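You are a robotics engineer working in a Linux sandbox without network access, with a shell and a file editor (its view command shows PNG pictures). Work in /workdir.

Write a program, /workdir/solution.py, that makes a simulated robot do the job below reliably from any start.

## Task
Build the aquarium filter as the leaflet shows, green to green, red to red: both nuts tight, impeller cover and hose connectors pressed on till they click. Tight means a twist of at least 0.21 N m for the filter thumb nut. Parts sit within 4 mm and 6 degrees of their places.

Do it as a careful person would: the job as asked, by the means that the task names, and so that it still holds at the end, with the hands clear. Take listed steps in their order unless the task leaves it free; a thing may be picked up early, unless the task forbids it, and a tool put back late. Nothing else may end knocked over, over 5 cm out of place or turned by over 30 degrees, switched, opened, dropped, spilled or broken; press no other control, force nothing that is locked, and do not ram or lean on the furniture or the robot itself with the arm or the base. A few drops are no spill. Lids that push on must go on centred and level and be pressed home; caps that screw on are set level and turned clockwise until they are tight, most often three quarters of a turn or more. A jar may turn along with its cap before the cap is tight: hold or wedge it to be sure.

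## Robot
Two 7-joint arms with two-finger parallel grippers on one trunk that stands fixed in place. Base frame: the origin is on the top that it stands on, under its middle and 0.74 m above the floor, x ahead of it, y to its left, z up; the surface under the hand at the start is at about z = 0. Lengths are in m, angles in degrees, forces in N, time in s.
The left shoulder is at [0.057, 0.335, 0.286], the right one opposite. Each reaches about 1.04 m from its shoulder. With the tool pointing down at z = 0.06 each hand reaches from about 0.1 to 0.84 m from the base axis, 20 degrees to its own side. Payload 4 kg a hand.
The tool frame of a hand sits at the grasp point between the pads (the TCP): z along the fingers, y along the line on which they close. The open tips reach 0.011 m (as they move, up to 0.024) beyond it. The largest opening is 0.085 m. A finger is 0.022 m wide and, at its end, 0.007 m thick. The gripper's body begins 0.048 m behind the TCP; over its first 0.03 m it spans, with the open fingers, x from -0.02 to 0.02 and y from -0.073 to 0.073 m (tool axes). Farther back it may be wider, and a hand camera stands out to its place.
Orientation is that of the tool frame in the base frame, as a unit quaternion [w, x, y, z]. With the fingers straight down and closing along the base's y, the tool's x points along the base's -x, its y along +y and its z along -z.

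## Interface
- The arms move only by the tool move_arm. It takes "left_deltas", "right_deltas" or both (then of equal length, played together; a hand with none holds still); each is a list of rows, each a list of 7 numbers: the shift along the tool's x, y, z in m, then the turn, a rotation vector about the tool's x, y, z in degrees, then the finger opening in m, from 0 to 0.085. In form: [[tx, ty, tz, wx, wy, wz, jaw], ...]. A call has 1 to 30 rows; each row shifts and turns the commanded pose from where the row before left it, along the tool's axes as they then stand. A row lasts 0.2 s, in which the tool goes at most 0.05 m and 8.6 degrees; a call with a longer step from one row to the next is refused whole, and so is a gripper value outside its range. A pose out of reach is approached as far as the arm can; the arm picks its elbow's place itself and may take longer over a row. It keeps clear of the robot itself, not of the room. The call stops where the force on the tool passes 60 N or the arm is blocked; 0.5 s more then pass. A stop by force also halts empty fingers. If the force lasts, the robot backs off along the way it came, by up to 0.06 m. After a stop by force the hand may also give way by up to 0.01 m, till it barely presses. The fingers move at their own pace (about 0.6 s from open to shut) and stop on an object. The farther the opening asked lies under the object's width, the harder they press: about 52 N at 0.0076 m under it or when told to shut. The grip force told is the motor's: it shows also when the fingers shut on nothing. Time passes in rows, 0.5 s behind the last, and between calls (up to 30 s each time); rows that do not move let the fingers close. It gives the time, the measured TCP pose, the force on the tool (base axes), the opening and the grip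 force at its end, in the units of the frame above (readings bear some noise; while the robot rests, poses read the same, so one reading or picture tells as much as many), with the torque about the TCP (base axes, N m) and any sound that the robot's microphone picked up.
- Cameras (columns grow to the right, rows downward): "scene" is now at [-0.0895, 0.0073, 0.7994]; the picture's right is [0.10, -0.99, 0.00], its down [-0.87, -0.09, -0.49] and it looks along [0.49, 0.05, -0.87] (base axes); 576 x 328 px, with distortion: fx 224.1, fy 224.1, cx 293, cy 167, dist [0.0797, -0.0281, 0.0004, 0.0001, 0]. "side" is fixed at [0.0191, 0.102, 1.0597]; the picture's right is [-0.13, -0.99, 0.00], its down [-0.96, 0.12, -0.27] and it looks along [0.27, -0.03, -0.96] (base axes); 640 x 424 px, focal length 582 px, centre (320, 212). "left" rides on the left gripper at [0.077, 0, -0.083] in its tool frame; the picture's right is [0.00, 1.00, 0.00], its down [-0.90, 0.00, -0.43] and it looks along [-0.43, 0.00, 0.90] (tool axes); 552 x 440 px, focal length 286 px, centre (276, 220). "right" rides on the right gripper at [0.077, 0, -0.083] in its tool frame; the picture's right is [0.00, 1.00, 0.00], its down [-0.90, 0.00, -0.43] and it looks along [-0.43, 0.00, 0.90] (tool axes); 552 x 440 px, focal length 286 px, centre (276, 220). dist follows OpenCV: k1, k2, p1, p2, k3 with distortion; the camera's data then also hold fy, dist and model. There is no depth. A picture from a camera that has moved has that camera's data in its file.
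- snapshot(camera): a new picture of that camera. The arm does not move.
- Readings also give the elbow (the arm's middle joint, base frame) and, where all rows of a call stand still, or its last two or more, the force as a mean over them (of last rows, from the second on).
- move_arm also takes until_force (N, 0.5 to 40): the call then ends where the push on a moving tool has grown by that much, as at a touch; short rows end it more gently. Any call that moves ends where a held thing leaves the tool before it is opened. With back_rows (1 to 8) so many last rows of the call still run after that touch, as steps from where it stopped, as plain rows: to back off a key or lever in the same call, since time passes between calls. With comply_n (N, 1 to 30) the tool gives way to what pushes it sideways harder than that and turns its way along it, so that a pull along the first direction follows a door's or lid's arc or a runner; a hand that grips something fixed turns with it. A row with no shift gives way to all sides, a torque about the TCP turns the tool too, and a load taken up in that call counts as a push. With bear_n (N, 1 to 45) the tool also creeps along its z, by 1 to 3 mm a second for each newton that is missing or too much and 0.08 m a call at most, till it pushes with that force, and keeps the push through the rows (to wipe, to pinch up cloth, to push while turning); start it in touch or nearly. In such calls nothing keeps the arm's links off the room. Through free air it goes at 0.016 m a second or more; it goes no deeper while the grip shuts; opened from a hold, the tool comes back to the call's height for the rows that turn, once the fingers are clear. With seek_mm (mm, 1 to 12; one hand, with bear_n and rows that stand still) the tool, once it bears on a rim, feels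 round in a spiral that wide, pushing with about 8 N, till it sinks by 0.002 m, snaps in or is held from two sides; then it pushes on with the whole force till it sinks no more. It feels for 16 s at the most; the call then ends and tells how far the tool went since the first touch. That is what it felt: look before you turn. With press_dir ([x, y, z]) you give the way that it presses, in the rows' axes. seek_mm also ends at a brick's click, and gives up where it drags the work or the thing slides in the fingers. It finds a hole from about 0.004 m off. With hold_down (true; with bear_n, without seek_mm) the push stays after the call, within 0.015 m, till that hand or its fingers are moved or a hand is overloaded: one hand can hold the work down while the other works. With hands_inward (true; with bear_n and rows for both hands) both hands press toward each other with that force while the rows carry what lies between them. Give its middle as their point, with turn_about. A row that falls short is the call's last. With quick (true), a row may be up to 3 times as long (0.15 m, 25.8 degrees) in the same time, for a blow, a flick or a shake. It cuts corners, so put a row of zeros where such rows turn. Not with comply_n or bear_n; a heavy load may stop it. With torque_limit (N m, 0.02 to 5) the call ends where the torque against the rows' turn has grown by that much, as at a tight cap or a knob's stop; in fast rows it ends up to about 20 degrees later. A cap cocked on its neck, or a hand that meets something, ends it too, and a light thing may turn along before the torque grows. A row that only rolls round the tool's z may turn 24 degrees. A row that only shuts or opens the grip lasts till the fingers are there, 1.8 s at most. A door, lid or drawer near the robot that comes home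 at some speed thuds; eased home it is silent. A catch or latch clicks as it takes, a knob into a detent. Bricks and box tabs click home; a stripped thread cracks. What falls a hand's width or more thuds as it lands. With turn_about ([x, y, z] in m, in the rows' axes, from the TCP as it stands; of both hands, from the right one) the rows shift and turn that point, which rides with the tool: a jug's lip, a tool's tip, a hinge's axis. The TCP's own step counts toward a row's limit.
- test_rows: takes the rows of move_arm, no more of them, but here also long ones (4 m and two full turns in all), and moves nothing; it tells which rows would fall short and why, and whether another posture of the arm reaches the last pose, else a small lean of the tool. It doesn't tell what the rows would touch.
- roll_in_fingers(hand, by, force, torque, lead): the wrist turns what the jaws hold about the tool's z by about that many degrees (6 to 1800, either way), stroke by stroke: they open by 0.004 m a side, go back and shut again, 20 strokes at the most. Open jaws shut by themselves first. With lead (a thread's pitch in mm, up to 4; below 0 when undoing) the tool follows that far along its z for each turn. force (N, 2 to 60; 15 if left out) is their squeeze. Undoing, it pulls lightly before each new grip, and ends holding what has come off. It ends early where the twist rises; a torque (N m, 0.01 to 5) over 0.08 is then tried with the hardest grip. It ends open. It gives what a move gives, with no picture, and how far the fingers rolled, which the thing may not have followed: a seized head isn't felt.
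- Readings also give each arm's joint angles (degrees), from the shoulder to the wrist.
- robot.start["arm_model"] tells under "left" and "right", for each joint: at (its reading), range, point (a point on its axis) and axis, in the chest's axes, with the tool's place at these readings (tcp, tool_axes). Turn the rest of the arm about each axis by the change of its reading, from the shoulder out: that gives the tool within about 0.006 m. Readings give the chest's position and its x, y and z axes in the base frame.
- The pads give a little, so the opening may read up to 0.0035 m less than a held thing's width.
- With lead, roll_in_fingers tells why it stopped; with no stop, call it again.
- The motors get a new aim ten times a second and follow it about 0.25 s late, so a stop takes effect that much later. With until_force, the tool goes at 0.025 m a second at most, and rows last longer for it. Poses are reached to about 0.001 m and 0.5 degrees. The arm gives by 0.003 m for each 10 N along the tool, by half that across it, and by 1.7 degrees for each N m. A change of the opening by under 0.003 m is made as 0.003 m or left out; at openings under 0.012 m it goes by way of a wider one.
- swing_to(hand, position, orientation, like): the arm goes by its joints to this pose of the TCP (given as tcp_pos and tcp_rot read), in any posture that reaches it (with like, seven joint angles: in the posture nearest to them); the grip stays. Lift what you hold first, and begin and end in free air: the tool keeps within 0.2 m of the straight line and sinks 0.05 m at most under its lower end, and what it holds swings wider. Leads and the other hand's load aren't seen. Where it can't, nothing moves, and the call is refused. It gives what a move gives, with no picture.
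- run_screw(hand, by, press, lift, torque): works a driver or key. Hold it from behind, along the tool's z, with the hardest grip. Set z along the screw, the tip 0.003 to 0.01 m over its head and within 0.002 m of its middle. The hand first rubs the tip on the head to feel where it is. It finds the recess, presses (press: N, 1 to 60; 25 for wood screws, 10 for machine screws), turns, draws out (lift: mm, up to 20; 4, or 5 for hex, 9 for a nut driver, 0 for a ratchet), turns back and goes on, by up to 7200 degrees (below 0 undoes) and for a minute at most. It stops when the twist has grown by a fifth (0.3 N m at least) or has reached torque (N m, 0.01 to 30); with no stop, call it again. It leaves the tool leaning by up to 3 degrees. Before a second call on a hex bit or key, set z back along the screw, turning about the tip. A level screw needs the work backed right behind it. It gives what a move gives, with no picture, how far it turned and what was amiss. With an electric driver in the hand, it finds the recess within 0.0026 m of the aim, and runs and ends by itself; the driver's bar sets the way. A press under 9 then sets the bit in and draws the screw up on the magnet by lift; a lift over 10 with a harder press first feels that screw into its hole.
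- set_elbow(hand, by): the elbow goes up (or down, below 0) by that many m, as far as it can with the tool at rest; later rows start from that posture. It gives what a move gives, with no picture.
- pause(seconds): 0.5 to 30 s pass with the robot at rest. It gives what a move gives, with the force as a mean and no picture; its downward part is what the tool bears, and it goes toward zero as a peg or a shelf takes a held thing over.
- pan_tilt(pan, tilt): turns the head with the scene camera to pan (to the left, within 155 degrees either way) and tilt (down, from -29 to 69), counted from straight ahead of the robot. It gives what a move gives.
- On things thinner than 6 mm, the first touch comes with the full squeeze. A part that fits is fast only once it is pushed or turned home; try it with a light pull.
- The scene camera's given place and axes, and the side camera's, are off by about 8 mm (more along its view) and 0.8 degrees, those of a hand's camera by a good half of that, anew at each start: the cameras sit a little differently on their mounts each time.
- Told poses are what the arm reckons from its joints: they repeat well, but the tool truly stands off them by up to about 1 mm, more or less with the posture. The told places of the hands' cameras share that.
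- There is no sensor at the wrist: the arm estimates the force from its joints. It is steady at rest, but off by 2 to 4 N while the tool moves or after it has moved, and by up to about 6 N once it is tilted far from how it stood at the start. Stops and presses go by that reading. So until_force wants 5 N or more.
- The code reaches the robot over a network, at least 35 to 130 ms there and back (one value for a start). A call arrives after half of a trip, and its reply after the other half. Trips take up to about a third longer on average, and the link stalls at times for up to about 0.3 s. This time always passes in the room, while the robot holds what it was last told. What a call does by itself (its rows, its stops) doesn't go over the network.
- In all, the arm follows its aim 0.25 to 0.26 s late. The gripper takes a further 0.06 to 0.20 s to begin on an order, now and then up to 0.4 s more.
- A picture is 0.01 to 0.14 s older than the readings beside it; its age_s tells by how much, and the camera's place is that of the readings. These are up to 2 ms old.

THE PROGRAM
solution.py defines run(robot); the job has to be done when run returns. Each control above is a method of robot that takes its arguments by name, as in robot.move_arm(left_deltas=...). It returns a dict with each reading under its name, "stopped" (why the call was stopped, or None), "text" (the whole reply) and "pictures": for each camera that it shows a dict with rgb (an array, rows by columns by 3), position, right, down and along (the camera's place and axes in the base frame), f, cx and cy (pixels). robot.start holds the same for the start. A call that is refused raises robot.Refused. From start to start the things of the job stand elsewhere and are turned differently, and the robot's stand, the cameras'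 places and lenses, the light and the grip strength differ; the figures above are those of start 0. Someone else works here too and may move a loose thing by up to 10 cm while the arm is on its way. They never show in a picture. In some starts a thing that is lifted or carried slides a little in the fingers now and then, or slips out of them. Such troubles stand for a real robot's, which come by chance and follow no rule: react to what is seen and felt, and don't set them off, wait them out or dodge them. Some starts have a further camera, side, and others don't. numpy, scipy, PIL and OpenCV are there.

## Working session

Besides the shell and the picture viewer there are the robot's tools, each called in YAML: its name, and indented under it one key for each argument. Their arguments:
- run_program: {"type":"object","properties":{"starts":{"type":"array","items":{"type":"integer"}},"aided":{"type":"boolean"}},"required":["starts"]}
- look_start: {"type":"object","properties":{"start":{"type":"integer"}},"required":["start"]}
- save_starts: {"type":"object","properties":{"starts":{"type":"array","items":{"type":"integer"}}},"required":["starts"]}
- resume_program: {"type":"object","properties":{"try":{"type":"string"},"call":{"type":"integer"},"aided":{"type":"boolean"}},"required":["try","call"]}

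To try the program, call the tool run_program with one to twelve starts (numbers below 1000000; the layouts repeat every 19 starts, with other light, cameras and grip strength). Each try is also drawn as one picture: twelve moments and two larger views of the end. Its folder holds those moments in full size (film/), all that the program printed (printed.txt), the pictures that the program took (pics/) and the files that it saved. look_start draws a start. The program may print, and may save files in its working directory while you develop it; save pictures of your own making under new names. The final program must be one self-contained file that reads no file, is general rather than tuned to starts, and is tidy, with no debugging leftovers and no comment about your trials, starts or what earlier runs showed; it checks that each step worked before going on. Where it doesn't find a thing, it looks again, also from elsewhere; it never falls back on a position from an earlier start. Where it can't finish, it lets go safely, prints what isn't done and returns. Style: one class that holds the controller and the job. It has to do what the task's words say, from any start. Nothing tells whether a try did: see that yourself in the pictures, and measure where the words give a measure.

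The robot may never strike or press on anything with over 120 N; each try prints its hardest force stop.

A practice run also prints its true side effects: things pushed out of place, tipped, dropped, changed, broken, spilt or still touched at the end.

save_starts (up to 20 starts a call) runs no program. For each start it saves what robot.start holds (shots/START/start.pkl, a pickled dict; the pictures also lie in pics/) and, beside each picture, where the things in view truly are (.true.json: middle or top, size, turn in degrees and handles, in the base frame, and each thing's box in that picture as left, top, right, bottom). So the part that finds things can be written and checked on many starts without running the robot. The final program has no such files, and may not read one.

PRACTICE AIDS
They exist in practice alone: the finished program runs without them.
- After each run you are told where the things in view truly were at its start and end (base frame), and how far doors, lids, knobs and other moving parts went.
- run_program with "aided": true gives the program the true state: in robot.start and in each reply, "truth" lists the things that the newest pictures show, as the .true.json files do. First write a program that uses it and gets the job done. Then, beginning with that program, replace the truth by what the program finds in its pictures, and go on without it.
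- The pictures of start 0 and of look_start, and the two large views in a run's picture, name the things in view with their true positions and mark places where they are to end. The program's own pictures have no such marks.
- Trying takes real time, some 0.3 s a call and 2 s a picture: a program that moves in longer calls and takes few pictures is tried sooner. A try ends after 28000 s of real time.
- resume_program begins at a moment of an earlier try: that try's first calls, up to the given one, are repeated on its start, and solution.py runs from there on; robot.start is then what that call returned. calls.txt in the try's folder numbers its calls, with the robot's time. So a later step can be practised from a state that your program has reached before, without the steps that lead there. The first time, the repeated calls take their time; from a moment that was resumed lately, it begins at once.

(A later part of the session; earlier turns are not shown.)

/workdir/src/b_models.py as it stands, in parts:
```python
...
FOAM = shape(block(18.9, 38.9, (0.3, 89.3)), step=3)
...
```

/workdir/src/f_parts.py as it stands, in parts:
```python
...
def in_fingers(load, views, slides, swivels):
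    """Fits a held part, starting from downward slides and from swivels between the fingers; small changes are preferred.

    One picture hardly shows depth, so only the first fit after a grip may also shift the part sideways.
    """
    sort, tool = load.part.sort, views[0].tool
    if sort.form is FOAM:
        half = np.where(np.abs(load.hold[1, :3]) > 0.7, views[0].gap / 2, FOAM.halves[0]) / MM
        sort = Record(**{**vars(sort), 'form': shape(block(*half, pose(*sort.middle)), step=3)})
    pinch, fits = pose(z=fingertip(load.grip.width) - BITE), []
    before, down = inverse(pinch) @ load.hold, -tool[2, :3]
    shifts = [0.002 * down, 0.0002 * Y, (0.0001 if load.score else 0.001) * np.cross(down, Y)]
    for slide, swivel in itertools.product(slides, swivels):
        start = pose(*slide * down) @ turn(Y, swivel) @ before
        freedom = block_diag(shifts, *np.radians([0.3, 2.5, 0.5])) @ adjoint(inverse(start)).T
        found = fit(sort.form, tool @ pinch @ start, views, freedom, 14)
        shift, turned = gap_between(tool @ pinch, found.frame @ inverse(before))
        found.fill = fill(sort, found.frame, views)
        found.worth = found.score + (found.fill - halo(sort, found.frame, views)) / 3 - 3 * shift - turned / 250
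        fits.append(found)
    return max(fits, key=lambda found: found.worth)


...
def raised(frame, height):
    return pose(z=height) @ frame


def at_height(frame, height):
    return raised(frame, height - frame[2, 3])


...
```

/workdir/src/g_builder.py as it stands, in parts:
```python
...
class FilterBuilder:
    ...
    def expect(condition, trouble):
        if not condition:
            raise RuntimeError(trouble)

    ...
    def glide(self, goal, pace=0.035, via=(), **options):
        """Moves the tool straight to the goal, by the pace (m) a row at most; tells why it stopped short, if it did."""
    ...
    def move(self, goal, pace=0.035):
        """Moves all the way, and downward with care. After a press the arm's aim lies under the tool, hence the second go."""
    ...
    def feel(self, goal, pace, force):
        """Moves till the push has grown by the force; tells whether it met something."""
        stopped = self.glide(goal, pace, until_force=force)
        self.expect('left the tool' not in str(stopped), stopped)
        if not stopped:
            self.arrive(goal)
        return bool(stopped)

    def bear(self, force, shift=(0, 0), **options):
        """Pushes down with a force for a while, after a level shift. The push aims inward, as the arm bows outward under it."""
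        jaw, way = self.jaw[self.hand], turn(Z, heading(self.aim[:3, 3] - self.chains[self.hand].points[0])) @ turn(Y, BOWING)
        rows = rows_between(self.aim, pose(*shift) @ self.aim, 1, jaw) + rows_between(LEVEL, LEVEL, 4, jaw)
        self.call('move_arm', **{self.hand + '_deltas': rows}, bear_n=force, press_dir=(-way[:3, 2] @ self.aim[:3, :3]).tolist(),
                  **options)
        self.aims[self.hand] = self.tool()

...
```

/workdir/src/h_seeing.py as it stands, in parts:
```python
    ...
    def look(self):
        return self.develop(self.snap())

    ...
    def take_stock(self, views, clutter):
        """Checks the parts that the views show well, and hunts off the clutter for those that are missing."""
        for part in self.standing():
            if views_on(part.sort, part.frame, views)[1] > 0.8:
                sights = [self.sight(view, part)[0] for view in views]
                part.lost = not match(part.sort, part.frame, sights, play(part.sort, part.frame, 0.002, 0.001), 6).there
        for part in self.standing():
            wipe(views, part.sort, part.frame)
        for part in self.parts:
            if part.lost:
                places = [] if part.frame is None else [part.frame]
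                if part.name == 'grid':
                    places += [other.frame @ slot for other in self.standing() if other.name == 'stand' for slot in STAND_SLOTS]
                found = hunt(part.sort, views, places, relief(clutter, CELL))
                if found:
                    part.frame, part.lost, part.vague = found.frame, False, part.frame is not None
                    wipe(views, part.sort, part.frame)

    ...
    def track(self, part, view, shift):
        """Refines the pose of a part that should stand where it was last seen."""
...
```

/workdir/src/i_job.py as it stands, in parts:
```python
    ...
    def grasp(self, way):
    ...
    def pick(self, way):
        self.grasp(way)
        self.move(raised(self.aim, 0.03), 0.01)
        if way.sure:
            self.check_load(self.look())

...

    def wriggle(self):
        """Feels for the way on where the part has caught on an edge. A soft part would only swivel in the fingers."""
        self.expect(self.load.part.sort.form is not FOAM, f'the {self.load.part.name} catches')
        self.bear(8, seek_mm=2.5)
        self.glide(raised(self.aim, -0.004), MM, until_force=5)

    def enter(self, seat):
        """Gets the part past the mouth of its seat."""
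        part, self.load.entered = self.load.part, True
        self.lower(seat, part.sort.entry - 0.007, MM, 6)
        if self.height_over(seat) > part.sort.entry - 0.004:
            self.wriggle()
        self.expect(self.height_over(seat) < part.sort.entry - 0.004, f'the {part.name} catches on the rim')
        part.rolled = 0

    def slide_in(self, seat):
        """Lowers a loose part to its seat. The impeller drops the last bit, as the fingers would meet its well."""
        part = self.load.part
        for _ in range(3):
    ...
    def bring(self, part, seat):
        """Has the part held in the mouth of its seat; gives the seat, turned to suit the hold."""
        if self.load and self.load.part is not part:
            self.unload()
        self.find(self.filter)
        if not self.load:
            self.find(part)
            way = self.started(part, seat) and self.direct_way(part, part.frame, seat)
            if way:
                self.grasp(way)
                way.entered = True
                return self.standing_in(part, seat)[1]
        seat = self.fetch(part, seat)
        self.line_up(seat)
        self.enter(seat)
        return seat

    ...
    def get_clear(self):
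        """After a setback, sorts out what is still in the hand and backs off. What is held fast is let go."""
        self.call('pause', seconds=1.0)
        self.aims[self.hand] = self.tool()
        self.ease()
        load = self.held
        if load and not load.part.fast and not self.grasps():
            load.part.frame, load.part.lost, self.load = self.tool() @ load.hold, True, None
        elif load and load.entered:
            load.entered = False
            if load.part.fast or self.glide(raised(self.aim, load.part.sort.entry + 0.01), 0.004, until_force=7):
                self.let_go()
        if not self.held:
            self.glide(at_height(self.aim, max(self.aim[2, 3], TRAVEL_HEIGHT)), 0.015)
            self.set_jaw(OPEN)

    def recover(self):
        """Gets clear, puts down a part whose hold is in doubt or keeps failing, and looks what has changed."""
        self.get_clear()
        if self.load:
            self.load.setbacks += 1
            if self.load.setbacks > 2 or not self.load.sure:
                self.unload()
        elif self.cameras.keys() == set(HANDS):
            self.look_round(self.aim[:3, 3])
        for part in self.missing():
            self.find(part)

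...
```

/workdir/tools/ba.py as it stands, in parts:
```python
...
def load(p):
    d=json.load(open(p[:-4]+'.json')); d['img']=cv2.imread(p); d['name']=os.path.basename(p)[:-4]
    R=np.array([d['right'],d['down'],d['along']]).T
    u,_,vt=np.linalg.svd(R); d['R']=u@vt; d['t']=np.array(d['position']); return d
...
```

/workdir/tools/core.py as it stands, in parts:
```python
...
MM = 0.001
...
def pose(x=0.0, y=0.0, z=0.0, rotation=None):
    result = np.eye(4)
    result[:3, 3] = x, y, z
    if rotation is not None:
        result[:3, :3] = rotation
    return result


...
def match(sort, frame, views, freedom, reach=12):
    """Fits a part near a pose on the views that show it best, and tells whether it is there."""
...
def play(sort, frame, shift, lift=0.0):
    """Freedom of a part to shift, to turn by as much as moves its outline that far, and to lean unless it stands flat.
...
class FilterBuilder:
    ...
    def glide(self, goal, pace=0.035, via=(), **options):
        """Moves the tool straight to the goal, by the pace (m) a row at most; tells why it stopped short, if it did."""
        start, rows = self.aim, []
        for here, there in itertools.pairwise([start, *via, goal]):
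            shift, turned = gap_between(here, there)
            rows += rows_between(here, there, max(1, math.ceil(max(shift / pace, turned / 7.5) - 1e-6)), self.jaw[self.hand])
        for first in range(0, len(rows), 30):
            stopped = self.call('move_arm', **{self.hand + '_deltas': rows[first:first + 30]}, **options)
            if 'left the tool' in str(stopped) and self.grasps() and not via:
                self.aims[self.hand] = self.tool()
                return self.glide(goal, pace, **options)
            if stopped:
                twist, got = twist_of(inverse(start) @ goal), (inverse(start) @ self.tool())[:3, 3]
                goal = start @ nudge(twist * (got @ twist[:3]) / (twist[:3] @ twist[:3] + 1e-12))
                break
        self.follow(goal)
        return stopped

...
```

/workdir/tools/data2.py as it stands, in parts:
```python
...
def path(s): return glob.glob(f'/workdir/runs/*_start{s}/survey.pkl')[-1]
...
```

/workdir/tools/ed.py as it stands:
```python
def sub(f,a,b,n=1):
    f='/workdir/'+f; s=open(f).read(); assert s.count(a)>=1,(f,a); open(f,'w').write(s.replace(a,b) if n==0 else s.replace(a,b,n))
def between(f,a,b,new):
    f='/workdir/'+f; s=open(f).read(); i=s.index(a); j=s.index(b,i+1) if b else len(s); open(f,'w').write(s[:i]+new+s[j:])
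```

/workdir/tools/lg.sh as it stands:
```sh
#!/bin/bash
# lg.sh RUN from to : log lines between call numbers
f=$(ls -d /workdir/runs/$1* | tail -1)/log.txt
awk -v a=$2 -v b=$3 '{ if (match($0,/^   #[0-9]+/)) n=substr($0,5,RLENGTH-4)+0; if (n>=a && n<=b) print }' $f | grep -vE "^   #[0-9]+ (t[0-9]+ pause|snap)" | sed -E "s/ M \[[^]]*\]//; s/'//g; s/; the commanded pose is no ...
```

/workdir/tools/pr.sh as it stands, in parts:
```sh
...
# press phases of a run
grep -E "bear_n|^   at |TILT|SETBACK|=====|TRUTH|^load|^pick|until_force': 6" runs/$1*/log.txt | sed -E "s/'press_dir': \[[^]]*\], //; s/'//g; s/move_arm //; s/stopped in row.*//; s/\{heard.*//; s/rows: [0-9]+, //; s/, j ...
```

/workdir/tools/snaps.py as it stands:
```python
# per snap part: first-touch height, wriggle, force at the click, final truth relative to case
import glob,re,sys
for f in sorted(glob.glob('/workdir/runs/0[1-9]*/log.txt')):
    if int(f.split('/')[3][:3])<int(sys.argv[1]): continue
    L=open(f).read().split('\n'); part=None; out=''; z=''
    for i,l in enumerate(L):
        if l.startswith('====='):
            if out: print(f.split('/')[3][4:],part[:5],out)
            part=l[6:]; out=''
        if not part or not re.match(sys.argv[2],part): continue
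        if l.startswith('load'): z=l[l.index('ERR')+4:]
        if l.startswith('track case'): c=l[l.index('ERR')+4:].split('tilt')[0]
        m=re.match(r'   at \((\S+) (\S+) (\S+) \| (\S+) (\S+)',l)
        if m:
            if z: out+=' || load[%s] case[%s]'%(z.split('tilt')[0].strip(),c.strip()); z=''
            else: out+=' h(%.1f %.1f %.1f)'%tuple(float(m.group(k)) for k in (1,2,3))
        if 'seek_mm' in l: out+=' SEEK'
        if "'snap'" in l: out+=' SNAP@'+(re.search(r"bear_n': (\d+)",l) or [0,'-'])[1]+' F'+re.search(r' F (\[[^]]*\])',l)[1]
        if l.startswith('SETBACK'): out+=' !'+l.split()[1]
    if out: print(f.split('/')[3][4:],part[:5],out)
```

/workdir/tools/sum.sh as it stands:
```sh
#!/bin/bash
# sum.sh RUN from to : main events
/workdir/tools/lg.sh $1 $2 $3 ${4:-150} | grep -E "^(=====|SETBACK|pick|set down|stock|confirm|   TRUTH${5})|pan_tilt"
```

```bash
cd /workdir && sed -i 's/(0.0001 if load.score else 0.001)/(0.0001 if load.score else 0.002)/' src/f_parts.py; for r in "101 216 252" "102 212 246"; do tools/lg.sh 022_start$r 400 | grep -E "bear_n|^   at |SETB|until_force: [69]|^load|^track|TRUTH" | sed -E "s/press_dir: \[[^]]*\], //; s/move_arm //; s/stopped in row.*//; s/rows: [0-9]+, //; s/, jaw: [0-9.]+//; s/score.*(change|\))//; s/, sum: \[[^]]*\]//" | cut -c1-150; done
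```

```text
load carbon cartridge  ERR 0.7 0.9 -0.7 tilt 0/0
track case  [297.5 -17.2 0.3 yaw -96.8 tilt 0.2] ERR -0.4 0.0 0.3 tilt 0/0 
load carbon cartridge  ERR 0.3 0.9 -0.6 tilt 0/0
track case  [297.4 -17.1 0.2 yaw -96.8 tilt 0.2] ERR -0.5 0.1 0.2 tilt 0/0 
   at (-0.25 0.66 94.65 | 0.24 0.05 0.01)
   #221 t438 l {until_force: 6} -> [295.0, -40.8, 178.2] F [1.0, -0.2, -2.4] gap 78.8 19N   
   at (-0.27 -0.31 83.05 | 0.06 0.20 0.00)
   #222 t441 l {until_force: 9} -> [295.0, -41.6, 147.8] F [2.4, -0.1, -0.7] gap 78.8 20N STOP 
   at (-0.98 -0.44 52.65 | 0.06 0.20 0.00)
   #223 t458 l {bear_n: 8, seek_mm: 2.5} -> [293.3, -42.9, 145.2] F [5.3, -3.2, 0.2] gap 78.8 20N  the left tool went since the first touch: [-0.002, 
   at (-3.32 0.66 50.05 | -0.21 0.75 -0.07)
   #224 t459 l {until_force: 9} -> [293.6, -40.7, 145.1] F [2.8, -0.3, -3.5] gap 78.8 19N STOP 
   at (0.17 0.44 49.95 | -0.33 -0.07 0.25)
   #225 t477 l {bear_n: 8, seek_mm: 2.5} -> [294.2, -40.6, 142.3] F [0.1, 3.8, 7.1] gap 78.8 19N  the left tool went since the first touch: [0.0008, 0
   at (0.17 0.74 47.15 | -0.00 -0.05 0.41)
   #227 t479 l {until_force: 9} -> [293.8, -40.7, 142.3] F [1.5, 0.2, -1.1] gap 78.8 19N STOP 
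   at (0.43 0.76 47.15 | 0.01 -0.21 0.41)
   #228 t496 l {bear_n: 8, seek_mm: 2.5} -> [293.4, -42.7, 141.0] F [4.6, 2.9, 5.1] gap 78.8 19N  the left tool went since the first touch: [-0.0009, 
   at (-1.59 0.50 45.95 | -0.32 -0.23 -0.89)
   #230 t498 l {until_force: 6} -> [293.5, -43.2, 141.0] F [1.2, -1.8, -0.6] gap 78.8 19N STOP 
   at (-2.45 0.35 45.84 | -0.25 0.02 -0.97)
SETBACK #230 the carbon cartridge sticks
load carbon cartridge  ERR 0.6 -0.4 -0.1 tilt 5/5
track case  [298.0 -17.2 1.0 yaw -96.8 tilt 0.2] ERR 0.1 -0.0 1.0 tilt 0/0 
load carbon cartridge  ERR 0.6 -0.3 -0.4 tilt 0/0
track case  [298.0 -16.9 0.8 yaw -96.7 tilt 0.2] ERR 0.1 0.3 0.8 tilt 0/0 
   at (0.03 -0.47 94.64 | -0.07 0.26 0.04)
   #242 t523 l {until_force: 6} -> [295.0, -38.9, 171.8] F [2.7, 0.0, -3.0] gap 78.8 19N   
   at (-0.08 -0.77 83.14 | -0.07 0.26 0.04)
   #243 t529 l {until_force: 9} -> [294.4, -38.1, 93.2] F [2.7, -0.7, -3.3] gap 78.8 19N   
   at (-1.08 -1.36 4.54 | -0.07 0.26 0.04)
   #244 t531 l {until_force: 6} -> [294.7, -38.1, 88.1] F [1.7, -2.2, -0.6] gap 78.8 19N   
   at (-1.02 -0.93 -0.55 | 0.02 0.18 0.04)
   TRUTH #245 carbon cartridge now [0.294, -0.039, 0.051] -97.0 0 was [0.148, -0.015, 0.045]
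track case  [297.8 -17.1 0.4 yaw -96.7 tilt 0.2] ERR -0.1 0.1 0.4 tilt 0/0 
load carbon cartridge  ERR -0.5 3.0 0.6 tilt 1/2
track case  [281.6 -36.5 0.2 yaw -88.7 tilt 0.2] ERR -0.4 1.3 0.2 tilt 0/0 
   at (0.64 -0.25 95.14 | -0.05 -0.03 0.12)
   #215 t441 l {until_force: 6} -> [282.1, -57.2, 175.8] F [-1.8, 0.9, -1.0] gap 78.8 17N   
   at (0.21 -0.04 83.54 | -0.05 -0.03 0.12)
   #216 t444 l {until_force: 9} -> [282.8, -57.4, 146.6] F [-2.3, 0.8, -0.4] gap 78.8 17N STOP 
   at (-0.59 -0.45 54.36 | 0.13 0.30 0.12)
   #217 t461 l {bear_n: 8, seek_mm: 2.5} -> [280.4, -58.5, 145.8] F [1.4, 1.0, 4.2] gap 78.8 18N  the left tool went since the first touch: [-0.002, -
   at (-2.35 1.88 53.60 | 0.15 0.77 1.98)
   #218 t462 l {until_force: 9} -> [280.1, -58.0, 145.4] F [0.0, 1.1, -1.6] gap 78.8 17N STOP 
   at (-1.57 1.72 53.19 | -0.16 0.59 1.67)
   #219 t480 l {bear_n: 8, seek_mm: 2.5} -> [281.5, -60.1, 144.1] F [-0.7, 6.1, 8.1] gap 78.8 17N  the left tool went since the first touch: [0.0013, 
   at (-3.33 1.69 51.86 | 0.25 0.15 2.02)
   #221 t482 l {until_force: 9} -> [280.4, -60.7, 143.9] F [-0.8, 1.5, -2.0] gap 78.8 17N STOP 
   at (-3.89 1.82 51.67 | 0.07 0.33 2.01)
   #222 t499 l {bear_n: 8, seek_mm: 2.5} -> [282.3, -62.8, 143.3] F [-0.6, 4.9, 7.4] gap 78.8 17N  the left tool went since the first touch: [0.0016, 
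   at (-5.84 0.20 51.06 | 0.20 0.00 3.10)
   #224 t501 l {until_force: 6} -> [281.2, -63.4, 143.2] F [-1.8, 1.8, 0.4] gap 78.8 17N STOP 
   at (-6.51 1.27 50.98 | 0.24 0.26 3.00)
SETBACK #224 the carbon cartridge sticks
load carbon cartridge  ERR -0.7 2.6 -0.2 tilt 1/2
track case  [281.7 -36.6 0.1 yaw -88.7 tilt 0.2] ERR -0.3 1.2 0.1 tilt 0/0 
load carbon cartridge  ERR -0.5 3.7 0.5 tilt 1/2 BAD
track case  [281.7 -36.7 0.1 yaw -88.7 tilt 0.1] ERR -0.3 1.2 0.1 tilt 0/0 
   at (0.21 -1.11 94.56 | -0.40 -0.47 0.16)
   #236 t520 l {until_force: 6} -> [281.9, -59.1, 171.9] F [-2.1, 1.4, -0.3] gap 78.8 16N   
   at (0.10 -0.20 83.16 | -0.33 -0.40 0.13)
   #237 t523 l {until_force: 9} -> [281.8, -58.6, 142.6] F [-2.7, 1.0, 1.0] gap 78.8 17N STOP 
   at (-0.25 -0.15 53.88 | -0.35 0.14 0.06)
   #238 t535 l {bear_n: 8, seek_mm: 2.5} -> [279.2, -59.1, 90.8] F [-2.6, 3.3, 1.5] gap 78.8 17N STOP the left tool went since the first touch: [-0.00
   at (-0.34 -1.06 2.16 | -2.81 -0.19 -0.27)
   #239 t536 l {until_force: 6} -> [279.2, -59.1, 90.7] F [-2.4, 2.9, 1.5] gap 78.8 17N STOP 
   at (-0.23 -0.95 2.05 | -2.74 -0.27 -0.31)
   TRUTH #240 carbon cartridge now [0.284, -0.062, 0.051] 91.0 0 was [0.473, 0.048, 0.045]
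track case  [281.2 -35.8 1.0 yaw -88.7 tilt 0.1] ERR -0.8 2.1 1.0 tilt 0/0 
```

```bash
cd /workdir && for p in carbon; do python3 tools/snaps.py 17 $p | sed 's/ carbo//' | cut -c1-175; done; for p in impeller grid "blue|black" lid nut; do echo "$p: $(python3 tools/snaps.py 17 "$p" | wc -l) seeks $(python3 tools/snaps.py 17 "$p" | grep -c SEEK)"; done
```

```text
start78  || load[0.1 0.4 -0.0] case[-0.3 -0.5 0.1] h(-0.4 -0.1 84.4) h(0.3 -0.2 6.2) h(0.8 -0.1 4.1) h(0.2 -0.3 -0.4)
start84  || load[-0.7 1.5 -1.4] case[-1.1 0.6 -0.2] h(-0.1 -0.1 82.5) h(-0.3 -0.3 4.3) h(-0.5 -0.3 -1.2)
start86  || load[-0.1 -0.6 0.5] case[0.6 -0.1 0.5] h(0.9 -0.0 84.1) h(0.3 -0.0 5.1) h(0.2 0.1 5.4) h(0.1 0.2 5.1) h(-0.4 -0.7 -0.4)
start87  || load[0.4 0.9 -1.0] case[-0.5 -0.8 0.6] h(0.1 0.3 83.2) h(0.3 0.5 4.1) h(0.5 0.8 -0.5)
start98  || load[0.1 0.6 -0.9] case[-0.4 1.2 0.1] h(-0.2 0.1 82.9) h(0.1 0.4 4.4) h(0.6 0.2 -1.0)
start103  || load[-1.0 1.0 -0.1] case[-0.5 0.0 0.8] h(0.1 -0.1 82.6) h(0.3 0.2 4.6) h(-0.4 0.3 -0.4)
start108  || load[0.7 1.6 -1.2] case[-0.3 0.6 -0.2] h(-0.2 0.1 83.7) h(0.0 -0.7 5.5) h(0.2 -1.1 5.3) h(-0.1 -1.0 4.9) h(0.5 -0.6 -1.6)
start95  || load[-0.0 0.6 -0.6] case[0.1 0.3 0.9] h(0.0 0.6 83.0) h(0.3 0.8 4.8) h(0.8 0.7 -0.6)
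start97  !#337 || load[-0.6 -0.3 -0.7] case[-0.1 0.4 0.6] h(-0.0 0.4 83.0) h(-0.0 -0.5 4.8) h(-0.0 -0.4 -0.8)
start99  || load[0.9 0.4 -0.1] case[0.3 0.9 0.4] h(0.0 -0.1 82.5) h(-0.3 0.4 4.1) h(-0.3 0.5 -0.7)
start101  || load[0.3 0.9 -0.6] case[-0.5 0.1 0.2] h(-0.3 -0.3 83.0) h(-1.0 -0.4 52.6) SEEK h(-3.3 0.7 50.0) h(0.2 0.4 50.0) SEEK h(0.2 0.7 47.1) h(0.4 0.8 47.1) SEEK h(-1.6 0
start102  || load[-0.5 3.0 0.6] case[-0.4 1.3 0.2] h(0.2 -0.0 83.5) h(-0.6 -0.5 54.4) SEEK h(-2.4 1.9 53.6) h(-1.6 1.7 53.2) SEEK h(-3.3 1.7 51.9) h(-3.9 1.8 51.7) SEEK h(-5.8
start104  || load[-0.5 0.5 -1.6] case[-1.1 -0.6 0.8] h(0.1 -0.2 83.3) h(-0.3 0.3 4.5) h(0.5 0.1 -1.3)
start118  || load[-0.2 0.2 -1.7] case[-0.5 -0.2 -0.2] h(-0.4 -0.2 83.7) h(0.9 0.4 4.6) h(0.4 -0.2 -1.2)
start125  || load[0.5 0.4 -0.3] case[-0.6 -0.9 0.5] h(-0.1 -0.2 82.7) h(0.3 -0.3 4.9) h(-0.3 -0.3 -0.6)
start127  !#364 || load[0.3 0.7 -1.5] case[0.2 -0.4 0.4] h(0.0 -0.1 83.0) h(1.4 0.8 4.5) h(1.2 0.7 -1.7)
impeller: 24 seeks 0
grid: 37 seeks 1
blue|black: 32 seeks 1
lid: 15 seeks 5
nut: 30 seeks 1
```

```bash
cd /workdir && python3 - <<'E'
import sys; sys.path.insert(0,'/workdir/tools')
from ed import *
F='src/f_parts.py'; G='src/g_builder.py'; H='src/h_seeing.py'; I='src/i_job.py'
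between(I,"    def wriggle(","    def enter(",'''    def wriggle(self):
        """Feels for the way on where the part has caught on an edge.

        A tall part would swivel in the fingers if dragged, so it is set down anew to either side; a soft one is taken out.
        """
        part, caught = self.load.part, self.aim
        self.expect(part.sort.form is not FOAM, f'the {part.name} catches')
        if part.sort.entry < 0.06:
            self.bear(8, seek_mm=2.5)
            self.glide(raised(self.aim, -0.004), MM, until_force=5)
            return
        for shift in 0.0015 * np.array([-X, X, Y, -Y, -2 * X, 2 * X]) @ self.filter.frame[:3, :3].T:
            self.move(raised(pose(*shift) @ caught, 0.004))
            if not self.feel(raised(self.aim, -0.01), MM, 5):
                return
        raise RuntimeError(f'the {part.name} catches')

''')
sub(I,"""        self.grasp(way)
        self.move(raised(self.aim, 0.03), 0.01)
""","""        self.grasp(way)
        way.entered = self.feel(raised(self.aim, 0.03), 0.005, 7 if way.part.sort.round else 15)
        self.expect(not way.entered, f'the {way.part.name} is stuck')
""")
sub(I,"""                way.entered = True
                return""","""                way.entered = True
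                self.track(self.filter, self.look(), 0.002)
                return""")
sub(I,"load.part.sort.entry + 0.01), 0.004, until_force=7)","load.part.sort.entry + 0.01), 0.002, until_force=6)")
sub(I,"""            self.load.setbacks += 1
""","""            self.load.setbacks, self.load.score = self.load.setbacks + 1, 0
""")
sub(H,"""                part.lost = not match(part.sort, part.frame, sights, play(part.sort, part.frame, 0.002, 0.001), 6).there
""","""                found = match(part.sort, part.frame, sights, play(part.sort, part.frame, 0.002, 0.001), 6)
                part.frame, part.lost = at_height(found.frame, part.frame[2, 3]), not found.there
""")
E
tools/sum.sh 022_start118 60 330 200 | cut -c1-150;  tools/lg.sh 022_start118 70 77 330 | cut -c1-330;  tools/lg.sh 022_start118 272 279 330 | cut -c1-330
```

```text
set down [102.0 109.2 7.6 yaw 160.9 tilt 76.7]
SETBACK #76 the hand fell short
set down [102.0 139.2 7.6 yaw 160.9 tilt 76.7]
SETBACK #82 the hand fell short
set down [179.1 61.4 7.6 yaw -139.1 tilt 76.7]
SETBACK #89 the hand fell short
set down [147.0 -67.8 7.6 yaw -79.1 tilt 76.7]
   TRUTH #95 filter impeller now [0.129, -0.083, 0.012] -85.0 76 was [0.298, 0.055, 0.012]
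stock 1s impeller [147.0 -72.7 7.6 yaw -85.0 tilt 76.7];
pick impeller left lean 15 rough cost 1.7 cpu 54
set down [110.4 -91.8 8.0 yaw -53.0 tilt 77.3]
   TRUTH #127 filter impeller now [0.102, -0.111, 0.012] -56.0 76 was [0.129, -0.083, 0.012]
stock 1s impeller [112.3 -93.1 8.0 yaw -57.2 tilt 75.8];
   #143 t419 pan_tilt l {pan: 50.34972513705007, tilt: 60} -> [68.3, -91.4, 320.2] F [2.1, 2.8, -1.5] gap 85.3 0N   
pick impeller left lean 0 rough cost 1.3 cpu 59
   TRUTH #153 filter impeller now [0.104, -0.106, 0.012] -34.0 76 was [0.102, -0.111, 0.012]
set down [140.6 -122.0 7.5 yaw -55.4 tilt 76.5]
   TRUTH #159 filter impeller now [0.133, -0.135, 0.012] -33.0 76 was [0.104, -0.106, 0.012]
stock 3s impeller [135.3 -114.9 7.3 yaw -34.5 tilt 76.0];
pick impeller left lean 0 rough cost 1.3 cpu 69
set down [122.1 -0.7 7.4 yaw -3.1 tilt 76.1]
   TRUTH #190 filter impeller now [0.132, -0.019, 0.012] -3.0 76 was [0.133, -0.135, 0.012]
stock 1s impeller [123.5 -0.7 7.4 yaw -4.4 tilt 75.5];
   #206 t596 pan_tilt l {pan: 80.0, tilt: 60.0} -> [100.9, -37.1, 320.0] F [0.0, -0.4, -0.1] gap 85.3 0N   
pick impeller left lean 15 rough cost 1.5 cpu 75
set down [477.4 173.3 7.8 yaw 119.2 tilt 77.0]
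   TRUTH #223 filter impeller now [0.507, 0.174, 0.012] 128.0 76 was [0.132, -0.019, 0.012]
   TRUTH #224 filter impeller now [0.509, 0.17, 0.012] 134.0 76 was [0.507, 0.174, 0.012]
stock 3s impeller [488.9 162.0 7.3 yaw 16.1 tilt 75.8];
pick impeller left lean 55 w28 cost 1.4 cpu 81
SETBACK #247 the fingers met something over the impeller
stock 0s impeller [488.7 162.0 7.3 yaw 135.1 tilt 75.5];
pick impeller left lean 15 rough cost 1.1 cpu 89
set down [362.3 239.4 7.5 yaw 43.6 tilt 76.3]
SETBACK #278 the hand fell short
set down [422.3 239.4 7.5 yaw 43.6 tilt 76.3]
SETBACK #284 the hand fell short
set down [167.7 110.6 7.5 yaw -136.4 tilt 76.3]
SETBACK #291 the hand fell short
set down [293.6 -277.0 7.5 yaw 73.6 tilt 76.3]
SETBACK #298 the hand fell short
set down [323.6 -307.0 7.5 yaw 73.6 tilt 76.3]
   TRUTH #305 filter impeller now [0.338, -0.32, 0.012] 121.0 76 was [0.509, 0.17, 0.012]
stock 4s impeller [334.0 -300.1 7.3 yaw -65.0 tilt 75.3];
pick impeller right lean 35 w28 cost 1.4 cpu 96
   #70 t201 move_arm r {rows: 3, sum: [6.4, -0.7, -29.3, 0.0, 0.0, 0.0], jaw: 0.0} -> [300.4, 57.5, 59.5] F [0.2, 0.1, 0.8] gap 29.5 54N   
set down [102.0 109.2 7.6 yaw 160.9 tilt 76.7]
   #71 test r 23 every row is in reach
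   #72 t207 move_arm r {rows: 28, sum: [-116.5, -53.0, -177.9, 31.9, -3.4, -146.5], jaw: 0.0} -> [96.3, 128.8, 210.0] F [0.1, 0.4, -0.3] gap 29.5 54N   
convey True cpu 0.0
   #73 t214 move_arm r {until_force: 6, rows: 30, sum: [-12.7, 1.4, 58.5, 0.0, 0.0, 0.0], jaw: 0.0} -> [95.4, 129.2, 151.5] F [-1.5, 1.0, -0.4] gap 29.5 55N   
   #74 t220 move_arm r {until_force: 6, rows: 30, sum: [-12.7, 1.4, 58.5, 0.0, 0.0, 0.0], jaw: 0.0} -> [94.3, 130.0, 92.7] F [-2.2, 1.0, 0.2] gap 29.5 54N   
   #75 t227 move_arm r {until_force: 6, rows: 30, sum: [-12.7, 1.4, 58.5, 0.0, 0.0, 0.0], jaw: 0.0} -> [92.9, 130.6, 35.0] F [-1.9, 0.3, -0.6] gap 29.5 54N   
   #76 t228 move_arm r {until_force: 6, rows: 1, sum: [-0.4, 0.0, 1.9, 0.0, 0.0, 0.0], jaw: 0.0} -> [93.1, 130.9, 32.7] F [-1.5, 0.9, -0.6] gap 29.5 54N   
SETBACK #76 the hand fell short
set down [102.0 139.2 7.6 yaw 160.9 tilt 76.7]
   #272 t791 move_arm l {rows: 1, sum: [0.0, 0.0, 0.0, 0.0, 0.0, 0.0], jaw: 0.0} -> [507.3, 174.1, 27.9] F [2.9, -0.1, -0.2] gap 31.2 55N   
   #273 t793 move_arm l {rows: 3, sum: [7.7, 0.6, -29.0, 0.0, 0.0, 0.0], jaw: 0.0} -> [507.8, 173.9, 58.1] F [1.1, -0.3, -1.6] gap 31.2 55N   
set down [362.3 239.4 7.5 yaw 43.6 tilt 76.3]
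   #274 test l 14 every row is in reach
   #275 t797 move_arm l {rows: 18, sum: [-60.7, 79.5, -170.2, -23.0, -1.8, 87.0], jaw: 0.0} -> [373.7, 221.1, 209.1] F [2.1, 0.1, -1.1] gap 31.2 55N   
convey True cpu 0.0
   #276 t804 move_arm l {until_force: 6, rows: 30, sum: [-15.4, -1.2, 58.0, 0.0, 0.0, 0.0], jaw: 0.0} -> [372.0, 221.2, 149.6] F [1.9, -1.0, -1.7] gap 31.2 54N   
   #277 t810 move_arm l {until_force: 6, rows: 30, sum: [-15.4, -1.2, 58.0, 0.0, 0.0, 0.0], jaw: 0.0} -> [371.3, 221.2, 90.4] F [1.5, 0.9, 0.0] gap 31.2 55N   
   #278 t817 move_arm l {until_force: 6, rows: 30, sum: [-15.4, -1.2, 58.0, 0.0, 0.0, 0.0], jaw: 0.0} -> [370.5, 221.1, 31.3] F [2.8, -1.6, 0.7] gap 31.2 54N   
SETBACK #278 the hand fell short
set down [422.3 239.4 7.5 yaw 43.6 tilt 76.3]
```

```bash
cd /workdir && ls src tools dev && wc -l src/*
```

```text
Run 021 (aided 103,106,108,99,95,97): 5/6 finished; 106 (layout 11, impeller by mast) fingers missed 9x. tools/ov.sh 021 = overview.
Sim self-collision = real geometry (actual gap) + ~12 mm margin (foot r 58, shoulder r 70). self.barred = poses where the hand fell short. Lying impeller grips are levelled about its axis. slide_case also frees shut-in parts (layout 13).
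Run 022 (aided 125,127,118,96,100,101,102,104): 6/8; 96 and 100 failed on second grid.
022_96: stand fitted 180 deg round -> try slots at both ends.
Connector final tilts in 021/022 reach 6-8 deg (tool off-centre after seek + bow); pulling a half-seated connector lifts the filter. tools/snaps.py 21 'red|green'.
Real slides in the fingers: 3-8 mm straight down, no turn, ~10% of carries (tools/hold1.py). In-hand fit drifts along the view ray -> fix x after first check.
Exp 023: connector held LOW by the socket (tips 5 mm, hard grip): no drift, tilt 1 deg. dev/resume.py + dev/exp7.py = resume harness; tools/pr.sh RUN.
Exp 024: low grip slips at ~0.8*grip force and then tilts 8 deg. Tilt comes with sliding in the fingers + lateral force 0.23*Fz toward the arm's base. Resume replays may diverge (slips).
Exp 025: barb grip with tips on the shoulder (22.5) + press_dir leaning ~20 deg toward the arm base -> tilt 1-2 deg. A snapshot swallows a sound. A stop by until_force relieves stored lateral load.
dev:
base.py
collect.py
collect2.py
exp1.py
exp2.py
exp3.py
exp4.py
exp5.py
exp6.py
exp7.py
model.py
resume.py
trace.py

src:
a_geometry.py
b_models.py
c_fit.py
d_find.py
e_arm.py
f_parts.py
g_builder.py
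h_seeing.py
i_job.py
z_run.py

tools:
b1.py
b2.py
b2s.py
b3.py
b4.py
b5.py
b6.py
b7.py
b8.py
ba.py
bench.py
build.py
cal1.pkl
cal1.py
cal2.py
cmap.py
col1.py
core.py
data.py
data2.py
dbg1.py
dbg2.py
dbg3.py
det1.py
det2.py
det3.py
det4.py
ed.py
explore_base.py
fing.py
geo0.py
geo1.py
geo2.py
hold1.py
hold2.py
hunt1.py
lg.sh
lib.py
mast.py
montage.py
ov.sh
plan1.py
plot.py
pr.sh
probe1.py
rect.py
show.py
slips.py
snaps.py
st.py
stock.py
sum.sh
sv.py
t0.py
t_conn.py
t_ik.py
truth.py
  209 src/a_geometry.py
   77 src/b_models.py
  136 src/c_fit.py
  202 src/d_find.py
   67 src/e_arm.py
  228 src/f_parts.py
  286 src/g_builder.py
  158 src/h_seeing.py
  498 src/i_job.py
    4 src/z_run.py
 1865 total
```

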